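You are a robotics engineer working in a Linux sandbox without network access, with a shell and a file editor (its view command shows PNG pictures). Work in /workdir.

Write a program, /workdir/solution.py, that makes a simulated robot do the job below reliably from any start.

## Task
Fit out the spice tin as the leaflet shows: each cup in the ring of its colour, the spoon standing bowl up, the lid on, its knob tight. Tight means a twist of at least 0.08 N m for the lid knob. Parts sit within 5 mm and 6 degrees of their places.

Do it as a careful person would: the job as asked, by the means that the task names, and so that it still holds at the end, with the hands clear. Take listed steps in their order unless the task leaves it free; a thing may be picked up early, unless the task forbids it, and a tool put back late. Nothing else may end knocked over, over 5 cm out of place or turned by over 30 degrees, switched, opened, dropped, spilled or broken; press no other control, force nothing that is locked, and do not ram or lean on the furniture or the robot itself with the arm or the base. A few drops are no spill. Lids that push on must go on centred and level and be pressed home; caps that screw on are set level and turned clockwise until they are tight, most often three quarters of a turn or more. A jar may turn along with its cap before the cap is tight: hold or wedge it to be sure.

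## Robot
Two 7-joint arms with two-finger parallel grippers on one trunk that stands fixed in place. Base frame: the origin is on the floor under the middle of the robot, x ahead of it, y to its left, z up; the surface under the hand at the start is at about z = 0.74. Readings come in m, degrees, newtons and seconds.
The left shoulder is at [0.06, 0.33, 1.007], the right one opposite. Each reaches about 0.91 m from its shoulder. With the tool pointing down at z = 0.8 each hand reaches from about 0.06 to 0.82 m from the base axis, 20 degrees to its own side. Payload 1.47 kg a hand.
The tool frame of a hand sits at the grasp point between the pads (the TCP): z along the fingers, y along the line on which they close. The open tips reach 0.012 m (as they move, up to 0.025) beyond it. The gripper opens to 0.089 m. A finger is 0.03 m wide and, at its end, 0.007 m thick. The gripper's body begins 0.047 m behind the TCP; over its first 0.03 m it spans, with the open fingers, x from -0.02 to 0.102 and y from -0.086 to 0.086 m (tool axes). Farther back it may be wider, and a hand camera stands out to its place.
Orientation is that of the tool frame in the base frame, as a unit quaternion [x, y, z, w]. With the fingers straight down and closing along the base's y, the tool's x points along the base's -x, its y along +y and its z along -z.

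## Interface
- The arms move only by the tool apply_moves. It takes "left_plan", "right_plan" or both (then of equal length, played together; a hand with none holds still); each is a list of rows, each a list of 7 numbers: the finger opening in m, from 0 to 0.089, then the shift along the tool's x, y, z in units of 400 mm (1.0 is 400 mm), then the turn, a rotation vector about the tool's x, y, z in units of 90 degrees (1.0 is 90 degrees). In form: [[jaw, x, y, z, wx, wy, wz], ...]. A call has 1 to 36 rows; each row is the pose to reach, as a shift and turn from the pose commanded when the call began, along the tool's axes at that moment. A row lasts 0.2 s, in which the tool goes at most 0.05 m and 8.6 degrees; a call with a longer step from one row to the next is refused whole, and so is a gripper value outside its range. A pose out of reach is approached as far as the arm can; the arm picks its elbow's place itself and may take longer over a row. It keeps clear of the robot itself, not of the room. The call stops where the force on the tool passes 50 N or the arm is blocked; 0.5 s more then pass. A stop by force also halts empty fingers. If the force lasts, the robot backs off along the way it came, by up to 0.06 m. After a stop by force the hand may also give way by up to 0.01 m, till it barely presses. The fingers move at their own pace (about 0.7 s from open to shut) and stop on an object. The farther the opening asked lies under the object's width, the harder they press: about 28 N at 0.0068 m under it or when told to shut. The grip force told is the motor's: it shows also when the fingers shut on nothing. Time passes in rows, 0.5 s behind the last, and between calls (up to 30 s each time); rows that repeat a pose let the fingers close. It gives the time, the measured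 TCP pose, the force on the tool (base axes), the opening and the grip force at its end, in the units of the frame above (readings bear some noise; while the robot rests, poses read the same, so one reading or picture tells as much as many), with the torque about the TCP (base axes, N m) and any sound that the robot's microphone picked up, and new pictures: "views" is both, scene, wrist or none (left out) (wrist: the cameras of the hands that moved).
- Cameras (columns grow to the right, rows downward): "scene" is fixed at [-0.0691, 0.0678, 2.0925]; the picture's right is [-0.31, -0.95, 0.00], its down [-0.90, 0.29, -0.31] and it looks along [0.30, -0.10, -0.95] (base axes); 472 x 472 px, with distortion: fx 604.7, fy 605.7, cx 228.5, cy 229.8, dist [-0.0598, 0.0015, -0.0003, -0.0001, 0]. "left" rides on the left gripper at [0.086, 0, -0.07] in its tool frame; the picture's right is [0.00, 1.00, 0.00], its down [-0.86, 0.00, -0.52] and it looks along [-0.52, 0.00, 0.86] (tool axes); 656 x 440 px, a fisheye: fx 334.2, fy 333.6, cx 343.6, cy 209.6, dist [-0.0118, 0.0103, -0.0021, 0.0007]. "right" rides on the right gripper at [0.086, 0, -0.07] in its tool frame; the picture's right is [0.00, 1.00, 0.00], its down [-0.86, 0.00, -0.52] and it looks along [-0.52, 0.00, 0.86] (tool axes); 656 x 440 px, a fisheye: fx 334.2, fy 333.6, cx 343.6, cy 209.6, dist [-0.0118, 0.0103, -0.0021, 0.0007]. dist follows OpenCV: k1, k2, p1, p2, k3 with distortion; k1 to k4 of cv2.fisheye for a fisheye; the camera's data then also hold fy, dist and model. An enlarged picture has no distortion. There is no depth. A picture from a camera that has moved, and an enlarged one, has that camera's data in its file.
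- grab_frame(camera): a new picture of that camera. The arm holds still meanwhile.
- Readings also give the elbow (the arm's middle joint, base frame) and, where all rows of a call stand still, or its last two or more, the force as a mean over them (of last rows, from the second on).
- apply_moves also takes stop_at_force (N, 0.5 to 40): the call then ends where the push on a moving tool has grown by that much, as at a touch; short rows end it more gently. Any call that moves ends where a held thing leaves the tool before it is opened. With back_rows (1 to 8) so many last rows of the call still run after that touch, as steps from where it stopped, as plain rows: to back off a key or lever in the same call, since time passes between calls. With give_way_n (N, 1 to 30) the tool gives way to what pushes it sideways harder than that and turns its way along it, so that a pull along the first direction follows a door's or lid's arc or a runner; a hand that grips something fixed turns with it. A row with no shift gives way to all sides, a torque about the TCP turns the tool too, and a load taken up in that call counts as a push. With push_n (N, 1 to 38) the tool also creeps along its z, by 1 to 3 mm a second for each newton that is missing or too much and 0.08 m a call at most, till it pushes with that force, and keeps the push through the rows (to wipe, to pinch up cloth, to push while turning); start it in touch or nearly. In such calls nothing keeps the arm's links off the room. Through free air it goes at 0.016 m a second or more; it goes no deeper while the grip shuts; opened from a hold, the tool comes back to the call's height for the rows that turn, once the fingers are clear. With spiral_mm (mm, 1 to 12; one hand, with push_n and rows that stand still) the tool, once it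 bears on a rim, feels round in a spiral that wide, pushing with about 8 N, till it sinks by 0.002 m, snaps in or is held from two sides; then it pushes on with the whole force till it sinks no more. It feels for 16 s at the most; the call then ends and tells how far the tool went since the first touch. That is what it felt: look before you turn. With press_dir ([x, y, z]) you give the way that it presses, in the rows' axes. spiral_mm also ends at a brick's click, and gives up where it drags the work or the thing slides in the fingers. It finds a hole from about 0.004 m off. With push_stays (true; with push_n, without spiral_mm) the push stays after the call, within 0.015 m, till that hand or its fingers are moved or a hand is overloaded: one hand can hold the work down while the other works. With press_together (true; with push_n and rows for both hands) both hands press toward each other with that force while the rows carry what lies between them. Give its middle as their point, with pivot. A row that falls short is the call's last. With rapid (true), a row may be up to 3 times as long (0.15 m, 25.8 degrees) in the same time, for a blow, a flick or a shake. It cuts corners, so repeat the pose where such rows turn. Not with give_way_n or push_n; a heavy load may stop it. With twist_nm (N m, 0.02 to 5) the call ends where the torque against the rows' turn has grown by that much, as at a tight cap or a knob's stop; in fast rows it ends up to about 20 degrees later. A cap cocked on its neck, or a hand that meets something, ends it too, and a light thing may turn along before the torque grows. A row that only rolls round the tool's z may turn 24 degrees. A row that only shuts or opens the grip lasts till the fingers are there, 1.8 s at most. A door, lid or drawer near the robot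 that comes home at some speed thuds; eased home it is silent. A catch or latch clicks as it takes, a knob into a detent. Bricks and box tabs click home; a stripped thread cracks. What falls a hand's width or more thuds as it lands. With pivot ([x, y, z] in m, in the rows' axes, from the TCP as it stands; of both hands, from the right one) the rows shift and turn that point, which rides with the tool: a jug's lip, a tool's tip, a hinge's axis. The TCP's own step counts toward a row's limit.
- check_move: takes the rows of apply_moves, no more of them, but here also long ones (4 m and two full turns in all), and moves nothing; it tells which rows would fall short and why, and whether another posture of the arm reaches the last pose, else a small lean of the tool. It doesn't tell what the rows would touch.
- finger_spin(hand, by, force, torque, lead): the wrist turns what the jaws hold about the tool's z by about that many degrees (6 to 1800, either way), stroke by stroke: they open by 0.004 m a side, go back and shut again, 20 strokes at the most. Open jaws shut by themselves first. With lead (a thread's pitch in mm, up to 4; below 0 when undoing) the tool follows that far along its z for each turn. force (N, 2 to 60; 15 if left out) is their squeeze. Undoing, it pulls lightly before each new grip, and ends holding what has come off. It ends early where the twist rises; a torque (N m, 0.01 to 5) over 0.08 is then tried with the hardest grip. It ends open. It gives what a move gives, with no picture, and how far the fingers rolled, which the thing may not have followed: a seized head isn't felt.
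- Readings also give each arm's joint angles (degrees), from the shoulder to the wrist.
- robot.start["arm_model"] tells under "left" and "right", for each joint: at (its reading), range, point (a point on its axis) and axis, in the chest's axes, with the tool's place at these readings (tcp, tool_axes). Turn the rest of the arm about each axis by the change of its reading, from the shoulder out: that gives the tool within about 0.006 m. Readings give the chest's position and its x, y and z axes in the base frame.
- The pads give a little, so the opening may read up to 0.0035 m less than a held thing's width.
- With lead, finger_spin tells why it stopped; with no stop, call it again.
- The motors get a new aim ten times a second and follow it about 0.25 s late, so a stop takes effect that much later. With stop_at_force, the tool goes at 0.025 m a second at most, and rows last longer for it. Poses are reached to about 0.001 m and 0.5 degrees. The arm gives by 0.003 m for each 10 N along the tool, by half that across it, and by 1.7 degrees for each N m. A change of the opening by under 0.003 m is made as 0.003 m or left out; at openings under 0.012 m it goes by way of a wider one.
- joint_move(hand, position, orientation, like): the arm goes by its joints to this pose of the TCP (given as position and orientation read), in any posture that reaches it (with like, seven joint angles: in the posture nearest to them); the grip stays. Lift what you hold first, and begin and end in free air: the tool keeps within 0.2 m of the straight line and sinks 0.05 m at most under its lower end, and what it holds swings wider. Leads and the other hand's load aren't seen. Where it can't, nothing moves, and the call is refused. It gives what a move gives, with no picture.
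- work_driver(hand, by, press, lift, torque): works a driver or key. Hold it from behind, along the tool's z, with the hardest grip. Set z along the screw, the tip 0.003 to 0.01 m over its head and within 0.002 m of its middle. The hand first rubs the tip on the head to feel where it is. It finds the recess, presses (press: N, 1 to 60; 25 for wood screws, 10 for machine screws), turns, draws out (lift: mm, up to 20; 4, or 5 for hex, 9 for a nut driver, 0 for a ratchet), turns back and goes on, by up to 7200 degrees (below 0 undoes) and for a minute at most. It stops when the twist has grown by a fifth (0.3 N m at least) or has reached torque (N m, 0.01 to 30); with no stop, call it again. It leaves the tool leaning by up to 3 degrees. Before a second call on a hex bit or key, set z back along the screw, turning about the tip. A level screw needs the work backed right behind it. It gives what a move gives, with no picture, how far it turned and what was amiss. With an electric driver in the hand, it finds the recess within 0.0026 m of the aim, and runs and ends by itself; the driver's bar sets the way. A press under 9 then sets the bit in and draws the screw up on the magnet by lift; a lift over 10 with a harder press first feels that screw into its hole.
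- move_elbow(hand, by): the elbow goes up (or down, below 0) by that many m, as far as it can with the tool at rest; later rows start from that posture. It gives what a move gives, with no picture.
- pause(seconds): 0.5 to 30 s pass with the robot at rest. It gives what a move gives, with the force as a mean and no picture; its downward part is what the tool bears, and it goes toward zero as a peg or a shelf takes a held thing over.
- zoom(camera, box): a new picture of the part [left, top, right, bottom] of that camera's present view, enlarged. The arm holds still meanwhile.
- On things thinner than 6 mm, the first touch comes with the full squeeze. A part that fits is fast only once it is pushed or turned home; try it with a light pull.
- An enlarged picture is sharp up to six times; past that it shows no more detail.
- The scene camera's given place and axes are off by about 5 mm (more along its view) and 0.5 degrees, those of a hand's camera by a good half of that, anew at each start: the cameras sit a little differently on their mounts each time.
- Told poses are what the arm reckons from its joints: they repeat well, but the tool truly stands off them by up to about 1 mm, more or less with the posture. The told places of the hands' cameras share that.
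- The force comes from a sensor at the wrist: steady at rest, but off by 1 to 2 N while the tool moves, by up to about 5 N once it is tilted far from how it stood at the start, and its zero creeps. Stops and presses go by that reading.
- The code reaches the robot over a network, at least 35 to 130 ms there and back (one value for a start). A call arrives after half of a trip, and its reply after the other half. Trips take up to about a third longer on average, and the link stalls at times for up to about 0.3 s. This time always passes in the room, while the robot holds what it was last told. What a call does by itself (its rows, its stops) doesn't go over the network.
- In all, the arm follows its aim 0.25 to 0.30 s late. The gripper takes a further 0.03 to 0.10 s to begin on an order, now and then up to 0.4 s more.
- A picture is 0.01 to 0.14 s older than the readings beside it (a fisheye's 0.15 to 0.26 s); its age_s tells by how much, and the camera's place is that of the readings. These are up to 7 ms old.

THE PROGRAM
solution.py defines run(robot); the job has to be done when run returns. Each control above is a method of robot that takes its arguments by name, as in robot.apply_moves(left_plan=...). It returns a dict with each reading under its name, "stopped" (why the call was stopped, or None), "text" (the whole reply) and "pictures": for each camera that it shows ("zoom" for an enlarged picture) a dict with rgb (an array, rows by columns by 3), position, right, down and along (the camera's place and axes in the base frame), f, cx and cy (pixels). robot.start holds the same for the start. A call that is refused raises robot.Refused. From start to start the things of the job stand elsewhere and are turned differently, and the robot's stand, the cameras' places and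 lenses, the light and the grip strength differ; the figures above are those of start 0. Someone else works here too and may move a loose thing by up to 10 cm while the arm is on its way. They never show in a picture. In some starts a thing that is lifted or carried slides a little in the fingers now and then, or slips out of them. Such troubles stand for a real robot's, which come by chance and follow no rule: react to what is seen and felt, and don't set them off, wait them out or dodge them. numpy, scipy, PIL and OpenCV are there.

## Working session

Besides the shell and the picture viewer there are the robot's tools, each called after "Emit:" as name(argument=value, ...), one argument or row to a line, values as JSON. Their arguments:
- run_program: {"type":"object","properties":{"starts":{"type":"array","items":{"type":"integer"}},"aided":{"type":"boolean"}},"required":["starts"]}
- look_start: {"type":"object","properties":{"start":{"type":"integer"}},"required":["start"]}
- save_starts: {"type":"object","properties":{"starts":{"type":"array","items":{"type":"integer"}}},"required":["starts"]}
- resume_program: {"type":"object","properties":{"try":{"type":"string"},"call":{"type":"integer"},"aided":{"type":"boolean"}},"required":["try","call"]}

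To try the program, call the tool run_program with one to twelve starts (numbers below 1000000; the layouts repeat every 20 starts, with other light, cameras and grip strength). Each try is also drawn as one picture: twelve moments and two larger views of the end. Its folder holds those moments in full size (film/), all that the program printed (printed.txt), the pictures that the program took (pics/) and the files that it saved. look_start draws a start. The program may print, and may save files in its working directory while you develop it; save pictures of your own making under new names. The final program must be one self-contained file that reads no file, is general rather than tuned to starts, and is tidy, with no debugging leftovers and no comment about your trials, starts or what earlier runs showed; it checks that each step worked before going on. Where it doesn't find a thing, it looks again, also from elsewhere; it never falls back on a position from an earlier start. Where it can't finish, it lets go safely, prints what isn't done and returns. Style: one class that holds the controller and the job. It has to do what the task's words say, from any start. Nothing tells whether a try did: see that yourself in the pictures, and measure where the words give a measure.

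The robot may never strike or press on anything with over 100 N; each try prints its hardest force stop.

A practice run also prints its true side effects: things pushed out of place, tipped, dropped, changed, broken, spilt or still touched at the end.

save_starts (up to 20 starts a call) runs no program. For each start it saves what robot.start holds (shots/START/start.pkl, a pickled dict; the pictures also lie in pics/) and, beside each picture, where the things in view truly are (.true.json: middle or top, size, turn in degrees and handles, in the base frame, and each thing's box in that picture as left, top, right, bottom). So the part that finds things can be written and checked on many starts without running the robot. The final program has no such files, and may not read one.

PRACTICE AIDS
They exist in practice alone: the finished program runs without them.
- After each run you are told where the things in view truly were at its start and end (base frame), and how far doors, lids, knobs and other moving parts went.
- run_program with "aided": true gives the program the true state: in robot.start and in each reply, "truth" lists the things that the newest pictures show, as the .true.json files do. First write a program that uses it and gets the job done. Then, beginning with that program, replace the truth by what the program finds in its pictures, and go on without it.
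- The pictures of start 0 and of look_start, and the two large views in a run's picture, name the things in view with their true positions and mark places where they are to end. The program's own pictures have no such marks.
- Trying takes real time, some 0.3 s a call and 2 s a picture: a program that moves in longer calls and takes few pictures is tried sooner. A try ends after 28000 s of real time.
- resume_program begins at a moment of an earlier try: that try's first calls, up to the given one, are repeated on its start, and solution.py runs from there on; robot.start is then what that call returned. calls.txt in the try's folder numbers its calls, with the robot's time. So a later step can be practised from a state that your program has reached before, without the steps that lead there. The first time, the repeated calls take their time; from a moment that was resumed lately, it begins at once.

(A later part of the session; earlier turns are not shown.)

```bash
cd /workdir && cat src/c_vision.py src/d_fit.py
```

```text
class SpiceTinJob:
    """Sees with the two hand cameras, moves the two arms and does the job."""

    def __init__(self, robot):
        self.robot = robot
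        self.state = dict(robot.start)
        self.jaw = {hand: OPEN for hand in SIDE}
        self.mount = {hand: (CAMERA_PLACE, CAMERA_AXES) for hand in SIDE}
        self.calibrated = set()
        self.things, self.board, self.held = {}, None, None
        self.placed, self.righted, self.blocked = [], [], []
        self.surveys, self.screwed = 0, 0.0

    # ------------------------------------------------------------------ pictures

    def pose(self, hand):
        return (np.array(self.state[hand + "_position"]),
                Rotation.from_quat(self.state[hand + "_orientation"]).as_matrix())

    def gap(self, hand):
        return self.state[hand + "_finger_gap"]

    def make_view(self, hand, picture):
        """A picture with its lens, its edges and the place of the hand that took it."""
        image = np.sqrt(picture["rgb"].astype(np.float32) + 6.0) * 16.0
        view = SimpleNamespace(
            hand=hand, rgb=picture["rgb"].astype(np.float32), image=image, gap=self.gap(hand), tool=self.pose(hand),
            focal=np.array([picture["f"], picture.get("fy", picture["f"])]),
            centre=np.array([picture["cx"], picture["cy"]]), dist=picture.get("dist"),
            fisheye=picture.get("model") == "fisheye")
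        view.scale = max(1.0, 0.6 * picture["f"] / self.robot.start["pictures"][hand]["f"]) ** 0.5
        view.edges = self.edge_field(image, view.scale)
        self.place_camera(view)
        return view

    def place_camera(self, view):
        """Puts the view's camera on its mount and blanks out the gripper."""
        place, axes = self.mount[view.hand]
        position, rotation = view.tool
        view.position, view.axes = position + rotation @ place, rotation @ axes
        view.clear = np.full(view.rgb.shape[:2], 255, np.uint8)
        inner, tip = view.gap / 2, tip_reach(view.gap)
        blocks = [[(x, side * y, tip + z) for x in (-half, half) for y, z in profile]
                  for side in (-1, 1) for half, profile in (
                      (0.0165, [(inner - 0.001, 0.0), (inner + 0.008, 0.0), (inner + 0.008, -0.04),
                                (inner - 0.001, -0.04)]),
                      (0.009, [(inner, -0.007), (inner + 0.0155, -0.007), (inner + 0.0155, -0.04), (inner, -0.04)]),
                      (0.018, [(inner, -0.036), (inner + 0.018, -0.036), (inner + 0.05, -0.055), (0.09, -0.085),
                               (0.02, -0.085)]))]
        blocks.append([(x, y, z) for x in (-0.024, 0.024) for y in np.linspace(-0.06, 0.06, 7)
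                       for z in (-0.044, -0.07)])
        for block in blocks:
            corners = self.project(view, position + np.array(block) @ rotation.T).clip(-3000, 3000)
            cv2.fillConvexPoly(view.clear, cv2.convexHull(corners.astype(np.int32)), 0)
        view.clear[cv2.blur(view.rgb.max(axis=2), (5, 5)) < 1.5] = 0
        view.clear = cv2.erode(view.clear, np.ones((5, 5)), borderValue=0)

    @staticmethod
    def edge_field(image, scale=1.0):
        """Per pixel the doubled angle of the colour edge as a vector, of length 1 where the edge is clear."""
        smooth = cv2.GaussianBlur(image, (0, 0), 0.8 * scale)
        gx, gy = (cv2.Sobel(smooth, -1, dx, 1 - dx) / 8 for dx in (1, 0))
        tensor = np.dstack([(gx * gx - gy * gy).sum(2), 2 * (gx * gy).sum(2), (gx * gx + gy * gy).sum(2)])
        tensor = cv2.GaussianBlur(tensor, (0, 0), 0.7 * scale)
        return tensor[..., :2] / (tensor[..., 2:] + 25.0 / scale ** 2)

    @staticmethod
    def project(view, points, camera=None):
        position, axes = camera or (view.position, view.axes)
        local = (points - position) @ axes
        radius = np.hypot(local[..., 0], local[..., 1]) + 1e-12
        if view.fisheye:
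            angle = np.arctan2(radius, local[..., 2])
            spread = angle * np.polyval([*view.dist[::-1], 1.0], angle * angle) / radius
        else:
            spread = 1.0 / np.maximum(local[..., 2], 1e-4)
        return local[..., :2] * spread[..., None] * view.focal + view.centre

    @staticmethod
    def sample(image, pixels):
        flat = pixels.reshape(-1, pixels.shape[-2], 2).astype(np.float32)
        return cv2.remap(image, flat, None, cv2.INTER_LINEAR).reshape(*pixels.shape[:-1], *image.shape[2:])

    def image_normals(self, view, points, tangents, camera=None):
        pixels = self.project(view, points, camera)
        along = unit(self.project(view, points + 1e-4 * tangents, camera) - pixels)
        return pixels, along[:, ::-1] * [1, -1]

    def snap_to_edges(self, view, pixels, normals, reach, kinds):
        """Moves each pixel along its normal onto the best edge within reach; gives it a weight."""
        steps = np.arange(-reach - 3, reach + 3.01, 0.5) * view.scale
        line = pixels[:, None] + steps[:, None] * normals[:, None]
        across = normals[:, None, ::-1] * [1, -1] * view.scale
        profile = sum(self.sample(view.image, line + k * across) for k in (-1, 0, 1)) / 3
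        slope = 2 * gaussian_filter1d(profile, 1.6, axis=1, order=1)
        bend = 7 * gaussian_filter1d(profile.mean(2), 2.0, axis=1, order=2)
        strength = np.choose(np.reshape(kinds, (-1, 1)), [np.linalg.norm(slope, axis=2), -bend, slope.sum(2) / 1.7])
        merit = strength.clip(0) * (strength == maximum_filter(strength, (1, 3)))
        merit *= np.exp(-0.5 * (steps / view.scale / reach) ** 2) * (abs(steps) <= reach * view.scale)
        rows, best = np.arange(len(pixels)), merit.argmax(1).clip(1, len(steps) - 2)
        before, peak, after = (strength[rows, best + k] for k in (-1, 0, 1))
        shift = steps[best] + 0.25 * view.scale * (before - after) / np.minimum(before - 2 * peak + after, -1e-6)
        weight = np.minimum(peak / 8.0, 1.0) * (merit[rows, best] > 0)
        return pixels + (shift * (weight > 0))[:, None] * normals, weight

    def calibrate(self, views):
        """Finds how a hand's camera sits on its mount from the outline of the open fingers."""
        rows = [np.r_[(np.add(a, np.subtract(b, a) * t) / 1000 + [0, views[0].gap / 2, tip_reach(OPEN)]) * mirror,
                      np.subtract(b, a) * mirror / 1000, out * mirror]
                for mirror in np.array([[1, 1, 1], [1, -1, 1]]) for a, b, out, count in FINGER_EDGES
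                for t in np.linspace(0, 1, count)]
        points, tangents, outward = np.split(np.array(rows), 3, axis=1)

        def camera(x):
            return CAMERA_PLACE + x[3:], Rotation.from_rotvec(x[:3]).as_matrix() @ CAMERA_AXES

        def outline(x):
            pixels, normals = self.image_normals(views[0], points, unit(tangents), camera(x))
            out = self.project(views[0], points + 1e-4 * outward, camera(x)) - pixels
            return pixels, normals * np.sign((normals * out).sum(1))[:, None]

        x = np.zeros(6)
        normals = outline(x)[1]
        grey = cv2.GaussianBlur(np.mean([view.image.mean(2) for view in views], axis=0), (0, 0), 1.0)
        shifts = np.mgrid[-12:13, -12:13, -12:13].reshape(3, -1).T / 1000
        pixels = self.project(views[0], points - shifts[:, None], camera(x))
        contrast = self.sample(grey, pixels + 2.5 * normals) - self.sample(grey, pixels - 2.5 * normals)
        x[3:] = shifts[np.clip(contrast, -30, 30).mean(1).argmax()]
        for reach in (4, 2, 1.5):
            pixels, normals = outline(x)
            found, weight = map(np.array, zip(*[self.snap_to_edges(view, pixels, normals, reach, BRIGHTENING)
                                                for view in views]))

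            def misfit(x):
                off = ((self.project(views[0], points, camera(x)) - found) * normals).sum(2) * weight
                return np.r_[off.ravel() / len(views) ** 0.5, x[:3] / 0.01, x[3:] / 0.008]

            fit = least_squares(misfit, x, loss="soft_l1", f_scale=0.3, x_scale=1e-3)
            x = fit.x
        off = abs(((self.project(views[0], points, camera(x)) - found) * normals).sum(2))
        self.mount[views[0].hand] = camera(x)
        for view in views:
            self.place_camera(view)
        return np.mean((off < 0.7) & (weight > 0.5))

    # ------------------------------------------------------------------ finding parts

    def in_tin(self, position):
        return "tin" in self.things and apart(position, self.things["tin"].position) < TIN.radius

    def hidden(self, view, points, shown):
        """Which points the gripper, the tin or a cup hides from a view."""
        hidden = self.sample(view.clear, self.project(view, points)) < 255
        rays = (view.position - points) / np.maximum(view.position[2] - points[:, 2:], 1e-3)
        for name, thing in self.things.items():
            if name == shown or (thing.part is not CUP and thing.part is not TIN):
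                continue
            low, high = (points + rays * np.maximum(thing.position[2] + z - points[:, 2:], 0)
                         for z in (0.0, thing.part.height))
            way = (high - low)[:, :2]
            share = np.clip(((thing.position - low)[:, :2] * way).sum(1) / ((way * way).sum(1) + 1e-12), 0, 1)
            behind = apart(low + share[:, None] * (high - low), thing.position) < thing.part.radius + 0.001
            if thing.part is TIN:
                behind &= np.maximum(apart(low, thing.position), apart(high, thing.position)) > TIN.radius - 0.002
            hidden |= behind & (points[:, 2] < thing.position[2] + thing.part.height - 0.003)
        return hidden

    def outline(self, view, thing):
        """The points of a thing's outline that a view shows, with their tangents and kinds."""
        eye = (view.position - thing.position) @ thing.rotation
        rows = thing.part.rows
        facing = (unit(eye - rows[:, :3]) * rows[:, 6:9]).sum(1)
        rows = [rows[facing > 0.2]]
        for radius, bottom, top in thing.part.walls:
            if np.hypot(*eye[:2]) > 2 * radius:
                for side in (-1, 1):
                    out = heading(bearing(eye) + side * np.degrees(np.arccos(radius / np.hypot(*eye[:2]))))
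                    rows += [np.r_[radius * out + z * UP, UP, out, EDGE][None] for z in np.arange(bottom, top, 0.003)]
        if thing.part.shell is not None:
            shell = thing.part.shell
            pixels = self.project(view, thing.position + shell @ thing.rotation.T).astype(np.float32)
            corners = shell[cv2.convexHull(pixels, returnPoints=False).ravel()]
            sides = np.roll(corners, -1, axis=0) - corners
            rows.append(np.c_[corners + sides / 2, unit(sides), np.zeros((len(sides), 3)), [EDGE] * len(sides)])
        rows = np.vstack(rows)
        points, tangents = thing.position + rows[:, :3] @ thing.rotation.T, rows[:, 3:6] @ thing.rotation.T
        seen = ~self.hidden(view, points, thing.name) if len(rows) else []
        return points[seen], tangents[seen], rows[seen, 9].astype(int)

    def fit(self, guess, views, free=SLIDES, reaches=WIDE):
        """Shifts and turns a thing till its outline lies on the views' edges; scores the match from 0 to 1."""
        thing = SimpleNamespace(**vars(guess))
        for reach in reaches:
            pivot = thing.position + thing.rotation[:, 2] * thing.part.pivot
            slopes, offs, weights = [], [], []
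            for view in views:
                points, tangents, kinds = self.outline(view, thing)
                if len(points) > 5:
                    pixels, normals = self.image_normals(view, points, tangents)
                    found, weight = self.snap_to_edges(view, pixels, normals, reach, kinds)
                    moves = [np.tile(axis, (len(points), 1)) for axis in LEVEL]
                    moves += [np.cross(axis, points - pivot) for axis in LEVEL]
                    moved = self.project(view, points + 1e-5 * np.array(moves)[free])
                    slopes.append(((moved - pixels) * normals).sum(2).T / 1e-5 / view.scale)
                    offs.append(((found - pixels) * normals).sum(1) / view.scale)
                    weights.append(weight)
            if not slopes:
                break
            slopes, offs, weights = map(np.concatenate, (slopes, offs, weights))
            stiffness, step = np.diag(np.array([4e4] * 3 + [30.0] * 3)[free]), np.zeros(6)
            for spread in np.geomspace(reach, max(0.4, reach / 5), 6):
                trust = weights / (1 + ((offs - slopes @ step[free]) / spread) ** 2) ** 2
                step[free] = np.linalg.solve(slopes.T * trust @ slopes + stiffness, slopes.T * trust @ offs)
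            change = Rotation.from_rotvec(step[3:]).as_matrix()
            thing.position = pivot + step[:3] + change @ (thing.position - pivot)
            thing.rotation = change @ thing.rotation
        floor = BOARD + IN_TIN if self.in_tin(thing.position) else TABLE
        thing.score, thing.seen = self.match(thing, views) if lowest(thing) > floor - 0.006 else (0.0, 0.0)
        return thing

    def match(self, thing, views):
        """The share of a thing's shown outline that lies on edges, and how many outlines' worth is shown."""
        hits, shown = 0.0, 0
        for view in views:
            points, tangents, kinds = self.outline(view, thing)
            if len(points) > 5:
                pixels, normals = self.image_normals(view, points, tangents)
                found, weight = self.snap_to_edges(view, pixels, normals, 2.0, kinds)
                doubled = np.c_[normals[:, 0] ** 2 - normals[:, 1] ** 2, 2 * normals.prod(axis=1)]
                along = (unit(self.sample(view.edges, pixels)) * doubled).sum(1) > 0.75
                near = np.linalg.norm(found - pixels, axis=1) < view.scale
                hits, shown = hits + (np.minimum(2 * weight, 1) * near * along).sum(), shown + len(points)
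        return hits / (shown + 10), shown / len(thing.part.rows)

    def ring_map(self, views, radii, height, grid):
        """For each cell of a grid, how well the views show circles of these radii round it at this height."""
        cell = grid[1, 0, 0] - grid[0, 0, 0]
        size = int(max(radii) / cell) + 3
        dy, dx = np.meshgrid(*[np.arange(-size, size + 1.0)] * 2)
        ring = sum(np.exp(-0.5 * (np.hypot(dx, dy) - radius / cell) ** 2 / 0.5) for radius in radii)
        ring, angle = ring / ring.sum(), 2 * np.arctan2(dx, dy)
        edges, seen = 0.0, 0.0
        for view in views:
            points = np.dstack([grid, np.full(grid.shape[:2], height)])
            pixels = self.project(view, points)
            clear = (self.sample(view.clear, pixels) == 255) * np.clip(
                1.4 - apart(points, view.position) / (view.position[2] - height), 0, 1).astype(np.float32)
            edges = edges + self.edge_field(self.sample(view.image, pixels)) * clear[..., None]
            seen = seen + clear
        hits = sum(cv2.filter2D(edges[..., k], -1, ring * wave(angle), borderType=cv2.BORDER_CONSTANT)
                   for k, wave in enumerate((np.cos, np.sin)))
        return hits / (cv2.filter2D(seen, -1, ring, borderType=cv2.BORDER_CONSTANT) + 0.4)

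    @staticmethod
    def peaks(scores, count, spacing=9):
        cells = np.argwhere((scores == maximum_filter(scores, spacing)) & (scores > 0.05))
        return [tuple(cell) for cell in cells[np.argsort(-scores[tuple(cells.T)])[:count]]]

    def hue(self, thing, rows, views):
        """The colour of a thing's surface at these points, or NaN where no view shows them."""
        points, facing = thing.position + rows[:, :3] @ thing.rotation.T, rows[:, 6:9] @ thing.rotation.T
        colours = []
        for view in views:
            seen = ~self.hidden(view, points, thing.name) & ((unit(view.position - points) * facing).sum(1) > 0.25)
            if seen.sum() > 5:
                colours.append(np.median(self.sample(view.rgb, self.project(view, points[seen])), axis=0))
        red, green, blue = np.log(np.median(colours, axis=0) + 8) if colours else [np.nan] * 3
        return np.array([red - green, green - blue, max(red, green, blue)])

    def band_misfits(self, cup, views):
        """How far a cup's band lies from each of the seven colours; a fallen cup's is lit from above like a ring."""
        hue = self.hue(cup, np.vstack([circle(0.0248, z, 36, WALL) for z in (0.024, 0.028, 0.032)]), views)
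        hues = [BAND_HUES, (BAND_HUES + RING_HUES) / 2, RING_HUES][:3 if tilt_of(cup.rotation) > FALLEN else 1]
        return np.nan_to_num(np.linalg.norm((hue - np.array(hues)) / HUE_SPREAD, axis=2).min(axis=0), nan=6.0)

    def vacant(self, scores, radius, spare=()):
        """Blanks a map of the table where known things, but for those spared, leave no room for this radius."""
        for name, thing in self.things.items():
            if name not in spare:
                scores[apart(TABLE_GRID, thing.position[:2]) < 0.9 * thing.part.radius + 0.8 * radius] = 0
        return scores

    def candidates(self, name, shape, views, count, foot=BOARD, spare=()):
        """The places at which a part with its foot at this height is most likely to stand."""
        radii, height = shape.mark
        scores = self.vacant(self.ring_map(views, radii, foot + height, TABLE_GRID), shape.radius, spare)
        return [thing_at(name, shape, [*TABLE_GRID[cell], foot]) for cell in self.peaks(scores, count)]

    def find(self, guesses, views, free=SLIDES):
        """Notes the guess that fits best, if it fits well enough."""
        found = best_of(self.fit(guess, views, free, NEAR) for guess in guesses)
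        if found and found.score > found.part.sure:
            self.things[found.name] = found

    def fit_standing(self, thing, views):
        """Fits a thing as standing flat on the board, unless it fits much better raised, sunk or leaning."""
        top = thing.position + thing.part.height * thing.rotation[:, 2]
        flat = thing_at(thing.name, thing.part, [*top[:2], BOARD], turn(UP, bearing(thing.rotation[:, 0])))
        spins = SPINS if thing.part is FRAME else []
        flat, loose = self.fit(flat, views, SLIDES + spins), self.fit(thing, views, TIPS + spins)
        return loose if loose.score > flat.score + 0.1 else flat

    def fit_cup(self, guess, views):
        """Fits a cup that stands upright or leans, as one does that stands on the board's edge."""
        cup = self.fit(guess, views, TIPS)
        rim = guess.position + (CUP.height - 0.004) * UP
        leans = [turn(heading(direction), 18) for direction in range(0, 360, 90)] if cup.score < 0.62 else []
        return best_of([cup] + [self.fit(thing_at(guess.name, CUP, rim - CUP.height * lean[:, 2], lean), views, TIPS)
                                for lean in leans])

    def upright_cups(self, views, count):
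        """The cups that stand on the board or in the tin and, if those are too few, on the table."""
        cups, fits = [], []
        spare = ["tin", "frame"] if "frame" in self.placed else []
        for foot in (BOARD, TABLE):
            clear = [cup for cup in cups if cup.score > 0.56]
            if len(clear) < count:
                guesses = self.candidates("cup", CUP, views, count + 3, foot, spare)
                fits += [self.fit_cup(guess, views) for guess in guesses
                         if all(apart(cup.position, guess.position) > 0.02 for cup in clear)]
                cups = []
                for cup in ranked(fits):
                    if cup.score > 0.42 and all(apart(cup.position, other.position) > 0.035 for other in cups):
                        cups.append(cup)
        return cups

    def find_cups(self, views, colours):
        """Tells the cups apart by their bands; one that is in the tin can only be the first that is due."""
        cups = self.upright_cups(views, len(colours))
        columns = [list(RINGS).index(colour) for colour in colours]
        costs = np.full((len(cups) + len(colours), len(colours)), 75.0)
        for row, cup in enumerate(cups):
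            misfits = self.band_misfits(cup, views)[columns]
            if self.in_tin(cup.position):
                misfits[0] = 0.0
            costs[row] = misfits ** 2 + 100 * (misfits > 5.5) + 200 * (1 - cup.score) ** 2
        for row, column in zip(*linear_sum_assignment(costs)):
            if row < len(cups):
                cups[row].name = colours[column]
                self.things[colours[column]] = cups[row]

    def fit_fallen(self, name, shape, middles, postures, views):
        """The best fits of a part that lies round one of these points in about one of these postures."""
        top = middles.mean(axis=0) + shape.radius * UP
        shown = [view for view in views if not self.hidden(view, top[None], name)[0]]
        near = sorted(shown, key=lambda view: np.linalg.norm(view.position - top))[:3]
        rough = [self.fit(thing_at(name, shape, middle - shape.height / 2 * posture[:, 2], posture), near,
                          TIPS + SPINS, (8, 5, 3)) for middle in middles for posture in postures]
        return [self.fit(thing, views, TIPS + SPINS) for thing in ranked(rough)[:4]]

    def find_fallen(self, name, shape, views):
        """Seeks a cup or the knob in any posture, on the table, in the tin or on top of other things."""
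        self.things.pop(name, None)
        fits = []
        for height, count, spare in ((1.4 * shape.radius, 10, ["tin", "frame"]), (0.075, 3, self.things)):
            scores = self.ring_map(views, shape.radius * np.array([0.88, 1.0, 1.12]), BOARD + height, TABLE_GRID)
            scores[TABLE_GRID[..., 0] > self.things["tin"].position[0] + 0.14] = 0
            for cell in self.peaks(self.vacant(scores, shape.radius, spare), count, 15):
                middle = np.r_[TABLE_GRID[cell], BOARD + height - 0.005 * (not self.in_tin(TABLE_GRID[cell]))]
                fits += self.fit_fallen(name, shape, middle[None], POSTURES, views)
        for thing in ranked(fits)[:4]:
            either_way = [thing.rotation, thing.rotation @ UPSIDE_DOWN]
            fits += self.fit_fallen(name, shape, middle_of(thing) + AROUND @ thing.rotation.T, either_way, views)
        for thing in fits:
            if shape is CUP:
                thing.score -= 0.04 * self.band_misfits(thing, views)[list(RINGS).index(name)]
        found = best_of(thing for thing in fits if all(
            np.linalg.norm(middle_of(thing) - middle_of(other)) > 0.025
            for other in self.things.values() if other.part is CUP))
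        if found and found.score > 0.28:
            self.things[name] = found

    def find_frame(self, views):
        """Finds the seven rings, then by their colours which way round the frame lies."""
        rings = self.ring_map(views, FRAME.mark[0], BOARD + FRAME.height, TABLE_GRID)
        guesses = []
        for yaw in range(0, 60, 3):
            shifts = np.round(np.array(list(RINGS.values())) @ turn(UP, yaw).T * 1000).astype(int)
            scores = self.vacant(sum(np.roll(rings, -shift[:2], (0, 1)) for shift in shifts), 0.08, ["tin"])
            cell = np.unravel_index(scores.argmax(), scores.shape)
            guesses.append((scores[cell], yaw, cell))
        _, yaw, cell = max(guesses)
        frame = self.fit(thing_at("frame", FRAME, [*TABLE_GRID[cell], BOARD], turn(UP, yaw)), views, TIPS + SPINS)

        def misfit(turned):
            hues = [self.hue(turned, circle(0.0286, 0.016, 24, centre=ring[:2]), views) for ring in RINGS.values()]
            return np.nansum(((hues - RING_HUES) / HUE_SPREAD) ** 2)

        turns = [thing_at("frame", FRAME, frame.position, frame.rotation @ turn(UP, 60 * k)) for k in range(6)]
        self.find([min(turns, key=misfit)], views, TIPS + SPINS)
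```

```bash
cd /workdir && cat src/e_motion.py src/f_hands.py
```

```text
    # ------------------------------------------------------------------ motion

    def call(self, control, **arguments):
        reply = getattr(self.robot, control)(**arguments)
        self.state.update(reply)
        if self.held:
            position, rotation = self.pose(self.held.hand)
            thing = self.things[self.held.name]
            thing.position, thing.rotation = position + rotation @ self.held.offset, rotation @ self.held.rotation
        return reply

    def picture(self, hand, around=None, radius=0.03):
        """A new view from a hand, enlarged round a point if one is given."""
        if around is None:
            return self.make_view(hand, self.robot.grab_frame(camera=hand)["pictures"][hand])
        whole = self.make_view(hand, self.robot.start["pictures"][hand])
        half = max(55.0, whole.focal[0] * radius / np.linalg.norm(around - whole.position))
        middle = self.project(whole, around).clip(half, np.array(whole.rgb.shape[1::-1]) - half - 1)
        box = [int(edge) for edge in (*(middle - half), *(middle + half))]
        return self.make_view(hand, self.robot.zoom(camera=hand, box=box)["pictures"]["zoom"])

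    @staticmethod
    def easy_yaw(hand, position):
        """The yaw at which the wrist stands in the middle of its range."""
        return bearing(position - SHOULDER * [1, SIDE[hand], 1]) + 180.0 * SIDE[hand]

    def path(self, hand, position, rotation, step):
        """Poses on the straight way to a goal, the wrist turning the way that its range allows."""
        here, now = self.pose(hand)
        (yaw0, lean0), (yaw1, lean1) = yaw_and_lean(now), yaw_and_lean(rotation)
        near0 = self.easy_yaw(hand, here) + SIDE[hand] * self.state[hand + "_joint angles"][6]
        near1 = self.easy_yaw(hand, position)
        yaw0, yaw1 = near0 + wrap(yaw0 - near0), near1 + wrap(yaw1 - near1)
        if abs(wrap(yaw1 - yaw0)) < 15:
            yaw1 = yaw0 + wrap(yaw1 - yaw0)
        angle = abs(yaw1 - yaw0) + np.degrees(np.linalg.norm(lean1 - lean0))
        count = int(np.ceil(max(np.linalg.norm(position - here) / step, angle / 8.0, 1)))
        strides = [1.0] * count
        if step > 0.02 and count > 2:
            strides = [0.25, 0.5, 0.75, *strides[3:], 0.75, 0.5, 0.25]
        return [(here + t * (position - here), tool_pose(yaw0 + t * (yaw1 - yaw0), lean0 + t * (lean1 - lean0)))
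                for t in np.cumsum(strides) / sum(strides)]

    def rows(self, hand, poses):
        """Poses as the rows of a plan, whose turn may grow past half a circle."""
        here, now = self.pose(hand)
        rows, turned = [], np.zeros(3)
        for position, rotation in poses:
            short = Rotation.from_matrix(now.T @ rotation).as_rotvec(degrees=True)
            turned = short - 360 * unit(short) * (unit(short) @ (short - turned) > 180)
            rows.append([self.jaw[hand], *((position - here) @ now / 0.4).tolist(), *(turned / 90).tolist()])
        return rows

    def go(self, hand, position, rotation=None, jaw=None, step=0.045, rest=1, **options):
        """Moves straight to a pose; False if the move was stopped on the way."""
        position = np.array(position, float)
        rotation = self.pose(hand)[1] if rotation is None else rotation
        if jaw is not None:
            self.jaw[hand] = float(min(jaw, OPEN))
        poses = self.path(hand, position, rotation, step)
        while poses:
            count = 20 if len(poses) > 22 else len(poses)
            leg, poses = poses[:count], poses[count:]
            rows = self.rows(hand, leg + leg[-1:] * (0 if poses else rest))
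            if self.call("apply_moves", **{hand + "_plan": rows}, **options)["stopped"]:
                return False
            if poses:
                poses = self.path(hand, position, rotation, step)
        return True

    def reach(self, hand, position, rotation=None, jaw=None, slack=0.002, **options):
        """Moves straight to a pose and makes sure that the hand is there."""
        rotation = self.pose(hand)[1] if rotation is None else rotation
        for _ in range(3):
            if not self.go(hand, position, rotation, jaw, **options):
                raise Trouble(f"the {hand} arm was stopped: {self.state['stopped']}")
            here, now = self.pose(hand)
            if np.linalg.norm(here - position) < slack and angle_between(now, rotation) < 1.0 + 300 * slack:
                return
        if np.linalg.norm(here - position) > 2 * slack or angle_between(now, rotation) > 3.0 + 300 * slack:
            raise Trouble(f"the {hand} arm fell short")

    def cruise(self, hand):
        """The height at which the hand and what it holds pass over everything on the board."""
        if not self.held or self.held.hand != hand:
            tops = [middle_of(thing)[2] + thing.part.height / 2 + 0.045 for thing in self.things.values()]
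            return max([BOARD + (0.13 if "spoon" in self.placed else 0.11), *tops])
        hang = self.held.offset[2] + 0.025 * (1 + self.held.rotation[2, 2])
        return BOARD + (0.097 if "lid" in self.placed else 0.08) + hang

    def rise(self, hand, height, step=0.03):
        here = self.pose(hand)[0]
        if here[2] < height - 0.004:
            self.reach(hand, [*here[:2], height], slack=0.01, step=step, rest=0)

    def travel(self, hand, position, rotation, jaw=None, slack=0.002):
        """Goes to a pose over the tops of all things, with the other hand out of the way."""
        self.park(OTHER[hand])
        step = 0.035 if self.held else 0.045
        if apart(self.pose(hand)[0], position) > 0.015 or angle_between(self.pose(hand)[1], rotation) > 10:
            self.rise(hand, self.cruise(hand))
            if position[2] < self.cruise(hand) - 0.004:
                self.reach(hand, [*position[:2], self.cruise(hand)], rotation, jaw, 0.01, step=step, rest=0)
        self.reach(hand, position, rotation, jaw, slack, step=step, rest=2)

    def parked(self, hand):
        return np.linalg.norm(self.pose(hand)[0] - PARKING * [1, SIDE[hand], 1]) < 0.05

    def winding(self, hand):
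        """How far the arm has swung its elbow round from the easy posture on its ways."""
        return abs(self.state[hand + "_joint angles"][0] - EASY_POSTURE[0])

    def park(self, hand):
        """Takes an empty hand aside and unwinds its arm there."""
        place = PARKING * [1, SIDE[hand], 1]
        rotation = tool_pose(self.easy_yaw(hand, place) - 100 * SIDE[hand])
        if not self.parked(hand):
            self.rise(hand, self.cruise(hand))
            self.reach(hand, place, rotation, OPEN, 0.02, rest=0)
            if self.winding(hand) > 25:
                self.call("joint_move", hand=hand, position=place.tolist(), like=EASY_POSTURE,
                          orientation=Rotation.from_matrix(rotation).as_quat().tolist())

    def fingers(self, hand, jaw):
        self.jaw[hand] = float(min(jaw, OPEN))
        self.call("apply_moves", **{hand + "_plan": [[self.jaw[hand]] + [0.0] * 6] * 3})

    def roll(self, hand, degrees, count, rest=0, **options):
        """Turns the tool about its own axis, clockwise as seen from above; False if that was stopped."""
        rows = [[self.jaw[hand], 0.0, 0.0, 0.0, 0.0, 0.0, degrees * k / count / 90] for k in range(1, count + 1)]
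        return not self.call("apply_moves", **{hand + "_plan": rows + rows[-1:] * rest}, **options)["stopped"]

    # ------------------------------------------------------------------ taking and putting

    def strain(self, hand, position, rotation):
        """What a pose costs in stretch, wrist turn and nearness to the robot or the leaflet."""
        stretch = apart(position, SHOULDER[:2] * [1, SIDE[hand]])
        wrist = abs(wrap(yaw_and_lean(rotation)[0] - self.easy_yaw(hand, position)))
        camera = position + rotation @ [0.102, 0.0, -0.06]
        return (15 * max(0.0, stretch - 0.55) + 200 * max(0.0, stretch - 0.7) + max(0.0, wrist - 110) / 20
                + max(0.0, wrist - 140) + 30 * max(0.0, camera[0] - self.things["tin"].position[0] - 0.1)
                + 20 * max(0.0, 0.19 - camera[0]))

    def crowding(self, name, hold, position, rotation):
        """What it costs that the gripper, open for a thing, comes near to other things in this pose."""
        tip, half = tip_reach(hold.opening), hold.opening / 2
        finger = [(0.015, 0.007, z) for z in np.arange(0, -0.037, -0.007)] + [(0.016, 0.016, -0.036)]
        finger += [(0.008, 0.014, z) for z in np.arange(-0.008, -0.03, -0.007)] + [(0.018, 0.045, -0.052)]
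        points = [(x, side * (half + y), tip + z) for side in (-1, 1) for wide, y, z in finger
                  for x in (-wide, 0.0, wide)]
        points += [(x, y, -0.047) for x in (-0.02, 0.04, 0.1) for y in np.linspace(-0.086, 0.086, 7)]
        points += [(-0.05, y, z) for y in (-0.04, 0.0, 0.04) for z in np.arange(-0.08, -0.21, -0.03)]
        points = position + np.array(points) @ rotation.T
        room = 1.0
        for thing in self.things.values():
            if thing.name != name:
                beside = apart(points, middle_of(thing)) - thing.part.radius
                over = points[:, 2] - middle_of(thing)[2] - thing.part.height / 2
                inside = thing.part is TIN and self.in_tin(position)
                room = min(room, np.maximum(-beside if inside else beside, 2 * over).min())
        return 150 * max(0.0, 0.018 - room) + 2000 * max(0.0, 0.002 - room)

    def grip_place(self, thing, rotation, aside=0.0):
        """The TCP's place for a grip, with the thing that far along the tool's x from the pads' middle.
        Fingers that come from a thing's side reach past its axis, as far as the ground and the tin let them."""
        hold, axis = grip_on(thing, rotation), thing.rotation[:, 2]
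        tips = thing.position + hold.tips * axis
        if hold is BY_ENDS:
            tips -= 0.011 * rotation[:, 2]
        elif axis @ rotation[:, 2] > -np.cos(np.radians(FALLEN)):
            depth = -0.002 if self.in_tin(thing.position) else 0.008
            tips = middle_of(thing) + 0.007 * abs(axis @ rotation[:, 0]) * axis + depth * rotation[:, 2]
            tips[2] = max(tips[2], lowest(thing) + 0.003 + 0.015 * abs(rotation[2, 0]))
        return tips - rotation @ [aside, 0.0, tip_reach(hold.width)]

    @staticmethod
    def grips_on_round(thing):
        """The tool's rotations for a grip on a round part, each with its cost: along its axis or, if it leans,
        pitched against that or by its ends."""
        tilt = tilt_of(thing.rotation)
        for turned in range(0, 360, 15):
            matched = tool_pose(turned, lean_of(thing.rotation[:, 2]) * (tilt > 7))
            ways = [(matched, 0)]
            if tilt > 7:
                pitched = [(matched @ turn([0, 1, 0], pitch), 5 + abs(pitch) / 15) for pitch in range(-20, 151, 10)]
                ways += [(rotation, cost) for rotation, cost in pitched if abs(rotation[2, 1]) < 0.25]
            if thing.part is CUP and tilt > 45:
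                ends = [matched @ turn([1, 0, 0], side) for side in (-90, 90)]
                ways += [(rotation, 14 + tilt_of(-rotation) / 15) for rotation in ends]
            yield from ((turned, rotation, cost) for rotation, cost in ways if tilt_of(-rotation) < 34)

    def option(self, hand, thing, rotation, cost=0.0, aside=0.0, **more):
        position, hold = self.grip_place(thing, rotation, aside), grip_on(thing, rotation)
        cost += self.strain(hand, position, rotation) + self.crowding(thing.name, hold, position, rotation)
        cost += 10 * sum(np.linalg.norm(position - place) < 0.02 and angle_between(rotation, turned) < 12
                         for place, turned in self.blocked)
        return SimpleNamespace(cost=cost, hand=hand, position=position, rotation=rotation, aside=aside, hold=hold,
                               **more)

    def choose(self, options):
        """The cheapest of the options (with cost, hand, position, rotation) that its arm can get to."""
        for hand in SIDE:
            if self.winding(hand) > 90 and not self.held:
                self.park(hand)
        failed = []
        options = sorted(options, key=lambda option: option.cost)
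        for option in options:
            if len(failed) > 40 or option.cost > options[0].cost + 40:
                break
            if any(option.hand == other.hand and angle_between(option.rotation, other.rotation) < 45
                   and option.rotation[:, 2] @ other.rotation[:, 2] > 0.995 for other in failed):
                continue
            self.park(OTHER[option.hand])
            way = self.path(option.hand, option.position - 0.06 * option.rotation[:, 2], option.rotation, 0.045)
            rows = self.rows(option.hand, way[2::3] + [way[-1], (option.position, option.rotation)])
            if "fall short" not in self.robot.check_move(**{option.hand + "_plan": rows})["text"]:
                return option
            failed.append(option)
        raise Trouble("no arm gets to it")

    @staticmethod
    def proven(found):
        if found.score < found.part.sure or found.seen < 0.12:
            raise Trouble(f"{found.name} is not where it should be")
        return found

    def look_at(self, name, hand):
        """Finds a thing that stands free anew, near where it was last seen."""
        view = self.picture(hand)
        thing = self.proven(self.fit_standing(self.things[name], [view]))
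        if thing.part is CUP:
            misfits = self.band_misfits(thing, [view])
            if misfits[list(RINGS).index(name)] > misfits.min() + 3:
                raise Trouble("another cup stands in its place")
        return thing

    def approach(self, name, way, blind):
        """Brings the open fingers round a thing; unless blind, it looks again at each stage of the way down.
        Round a fallen thing the fingers go as far as its neighbours let them."""
        hand, hold, thing = way.hand, way.hold, self.things[name]
        back, planned, fallen = -way.rotation[:, 2], thing.rotation, tilt_of(thing.rotation) > FALLEN
        above = way.position + back * (self.cruise(hand) - way.position[2]) / back[2]
        self.travel(hand, above, way.rotation, hold.opening, 0.004)
        for stage in range(5):
            if not blind and not fallen:
                thing = self.things[name] = self.look_at(name, hand)
            rotation = thing.rotation @ planned.T @ way.rotation if thing.part is FRAME else way.rotation
            place = self.grip_place(thing, rotation, way.aside)
            off = (place - self.pose(hand)[0]) @ rotation
            if np.linalg.norm(off[:2]) < 0.002 and abs(off[2]) < 0.003:
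                return
            if stage == 0 or np.linalg.norm(off[:2]) > 0.004:
                over = thing.part.height - hold.tips + 0.015 + 0.025 * (1 - back @ thing.rotation[:, 2])
                self.reach(hand, place + over * back, rotation, step=0.005, stop_at_force=8)
            elif not self.go(hand, place, rotation, step=0.005, rest=2, stop_at_force=4):
                if fallen and (self.pose(hand)[0] - place) @ back < 0.022:
                    return
                raise Trouble("the fingers met something")
        raise Trouble("it doesn't stay in its place")

    def take(self, name, way, blind=False):
        """Grips a thing and lifts it. A grip that fails on a fallen thing is noted, so that another is tried."""
        hand = way.hand
        try:
            self.approach(name, way, blind)
            self.pinch(hand, way.hold)
        except Trouble:
            if tilt_of(self.things[name].rotation) > FALLEN:
                self.blocked.append((way.position, way.rotation))
            raise
        thing, (position, rotation) = self.things[name], self.pose(hand)
        offset = (thing.position - position) @ rotation
        offset[1] = -way.hold.tips * thing.rotation[:, 2] @ rotation[:, 1]
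        self.held = SimpleNamespace(name=name, hand=hand, hold=way.hold, gap=self.gap(hand), offset=offset,
                                    rotation=rotation.T @ thing.rotation, origin=SimpleNamespace(**vars(thing)))
        self.reach(hand, position + 0.025 * UP, slack=0.004, step=0.008, rest=0)
        self.check_grip()
        self.rise(hand, self.cruise(hand))
        self.check_grip()

    def pinch(self, hand, hold):
        self.fingers(hand, hold.squeeze)
        if abs(self.gap(hand) - hold.width) > (0.0035 if hold.squeeze else 0.0025):
            raise Trouble("the fingers didn't shut on it")

    def holding(self):
        return self.held is not None and self.gap(self.held.hand) > self.held.gap - 0.002

    def check_grip(self):
        if not self.holding():
            raise Trouble("it has slipped out of the fingers")

    def look_in_hand(self, view):
        """Measures how the thing in hand sits in the fingers, between which it may have slid down."""
        thing = self.things[self.held.name]
        free = {"frame": TIPS + SPINS, "knob": RISES}.get(thing.name, TIPS)
        kept, *slid = [self.fit(thing_at(thing.name, thing.part, thing.position - way * UP, thing.rotation), [view],
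                                free) for way in (0.0, 0.004, 0.008)]
        found = best_of(slid) if best_of(slid).score > kept.score + 0.03 else kept
        if found.score > thing.part.sure:
            position, rotation = self.pose(self.held.hand)
            self.held.offset, self.held.rotation = (found.position - position) @ rotation, rotation.T @ found.rotation
            self.things[thing.name] = found

    def tool_for(self, foot, yaw):
        """The tool's pose, at about this yaw, that holds the thing in hand as upright as it can over a place."""
        lean = -lean_of(tool_pose(yaw) @ self.held.rotation[:, 2]) * (self.held.hold is not BY_ENDS)
        rotation = tool_pose(yaw, unit(lean) * min(np.linalg.norm(lean), MOST_LEAN))
        return foot - rotation @ self.held.offset, rotation

    def lower(self, foot, yaw):
        """Lowers the thing in hand onto a place till it touches; tells how far over that place it stopped."""
        hand = self.held.hand
        position, rotation = self.tool_for(foot, yaw)
        self.reach(hand, [*position[:2], self.pose(hand)[0][2]], rotation, slack=0.001, step=0.015)
        for force in (3, 5):
            self.go(hand, position - 0.004 * UP, rotation, step=0.005, stop_at_force=force)
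            self.check_grip()
            short = self.pose(hand)[0][2] - position[2]
            if short < 0.002:
                break
        return short

    def bring(self, foot, yaw, aim, play=0.0):
        """Carries the thing in hand to a place, aims anew there and lowers it in; tries again if it meets an edge."""
        hand, name = self.held.hand, self.held.name
        for nudge in NUDGES:
            position, rotation = self.tool_for(foot, yaw)
            self.travel(hand, [*position[:2], self.cruise(hand)], rotation)
            self.check_grip()
            view = self.picture(hand)
            if name != "spoon":
                self.look_in_hand(view)
            if name == "frame":
                yaw = yaw_and_lean(self.pose(hand)[1])[0] - bearing(self.things[name].rotation[:, 0])
            foot = aim(view)
            end = foot + tool_pose(yaw) @ nudge + SPOON_DROP * (name == "spoon") * UP
            if self.lower(end, yaw) < max(play, self.held.hold.play):
                return foot
            self.rise(hand, self.cruise(hand), step=0.015)
        raise Trouble("it doesn't go down into its place")

    def release(self, hand, hold):
        self.held = None
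        self.fingers(hand, hold.release)
        self.rise(hand, self.pose(hand)[0][2] + 0.025, step=0.01)

    def free_spot(self, name):
        """A bare place on the board, among the things that stand on it, where both arms get to."""
        spots = TABLE_GRID[::5, ::5].reshape(-1, 2)
        spots = spots[self.board.find_simplex(spots) >= 0]
        thing, tin = self.things[name], self.things["tin"].position
        room = np.min([apart(spots, other.position) - other.part.radius - thing.part.radius
                       for other in self.things.values() if other is not thing], axis=0)
        stretch = np.max([apart(spots, SHOULDER[:2] * [1, side]) for side in (-1, 1)], axis=0)
        cost = (20 * np.maximum(0.045 - room, 0) + 200 * np.maximum(0.01 - room, 0) + 4 * np.maximum(stretch - 0.62, 0)
                + 2 * np.maximum(0.33 - spots[:, 0], 0) + np.maximum(spots[:, 0] - tin[0], 0)
                + 0.3 * apart(spots, self.held.origin.position))
        return np.r_[spots[cost.argmin()], BOARD]

    def set_down(self, foot):
        """Puts the thing in hand down at a place, standing if the grip on it allows that."""
        name, hand, hold = self.held.name, self.held.hand, self.held.hold
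        self.rise(hand, self.cruise(hand))
        poses = [(yaw, *self.tool_for(foot, yaw)) for yaw in ((-90, 90) if name == "spoon" else range(0, 360, 15))]
        way = self.choose([SimpleNamespace(
            hand=hand, yaw=yaw, position=position, rotation=rotation,
            cost=self.strain(hand, position, rotation) + self.strain(hand, position - 0.25 * rotation[:, 2], rotation)
            + self.crowding(name, hold, position + 0.02 * UP * (hold is BY_ENDS), rotation))
            for yaw, position, rotation in poses])
        self.bring(foot, way.yaw, lambda _: foot, 0.0 if name == "spoon" else 0.03)
        self.release(hand, hold)
        thing = self.things[name]
        if tilt_of(thing.rotation) < 50:
            self.things[name] = thing_at(name, thing.part, [*thing.position[:2], BOARD],
                                         turn(UP, bearing(thing.rotation[:, 0])))

    def let_go(self):
        """Frees both hands: what is still held goes back to where it stood, or to a bare place if it leant there."""
        if self.holding() and self.held.name == "spoon":
            self.set_down(self.things["holder"].position)
        elif self.holding():
            origin = self.held.origin
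            upright = tilt_of(origin.rotation) < 3 and abs(origin.position[2] - BOARD) < 0.004
            self.set_down(origin.position if upright else self.free_spot(origin.name))
        self.held = None
        for hand in SIDE:
            if self.state[hand + "_gripper_force"] > 5:
                self.fingers(hand, self.gap(hand) + 0.008)
            self.rise(hand, self.cruise(hand))
```

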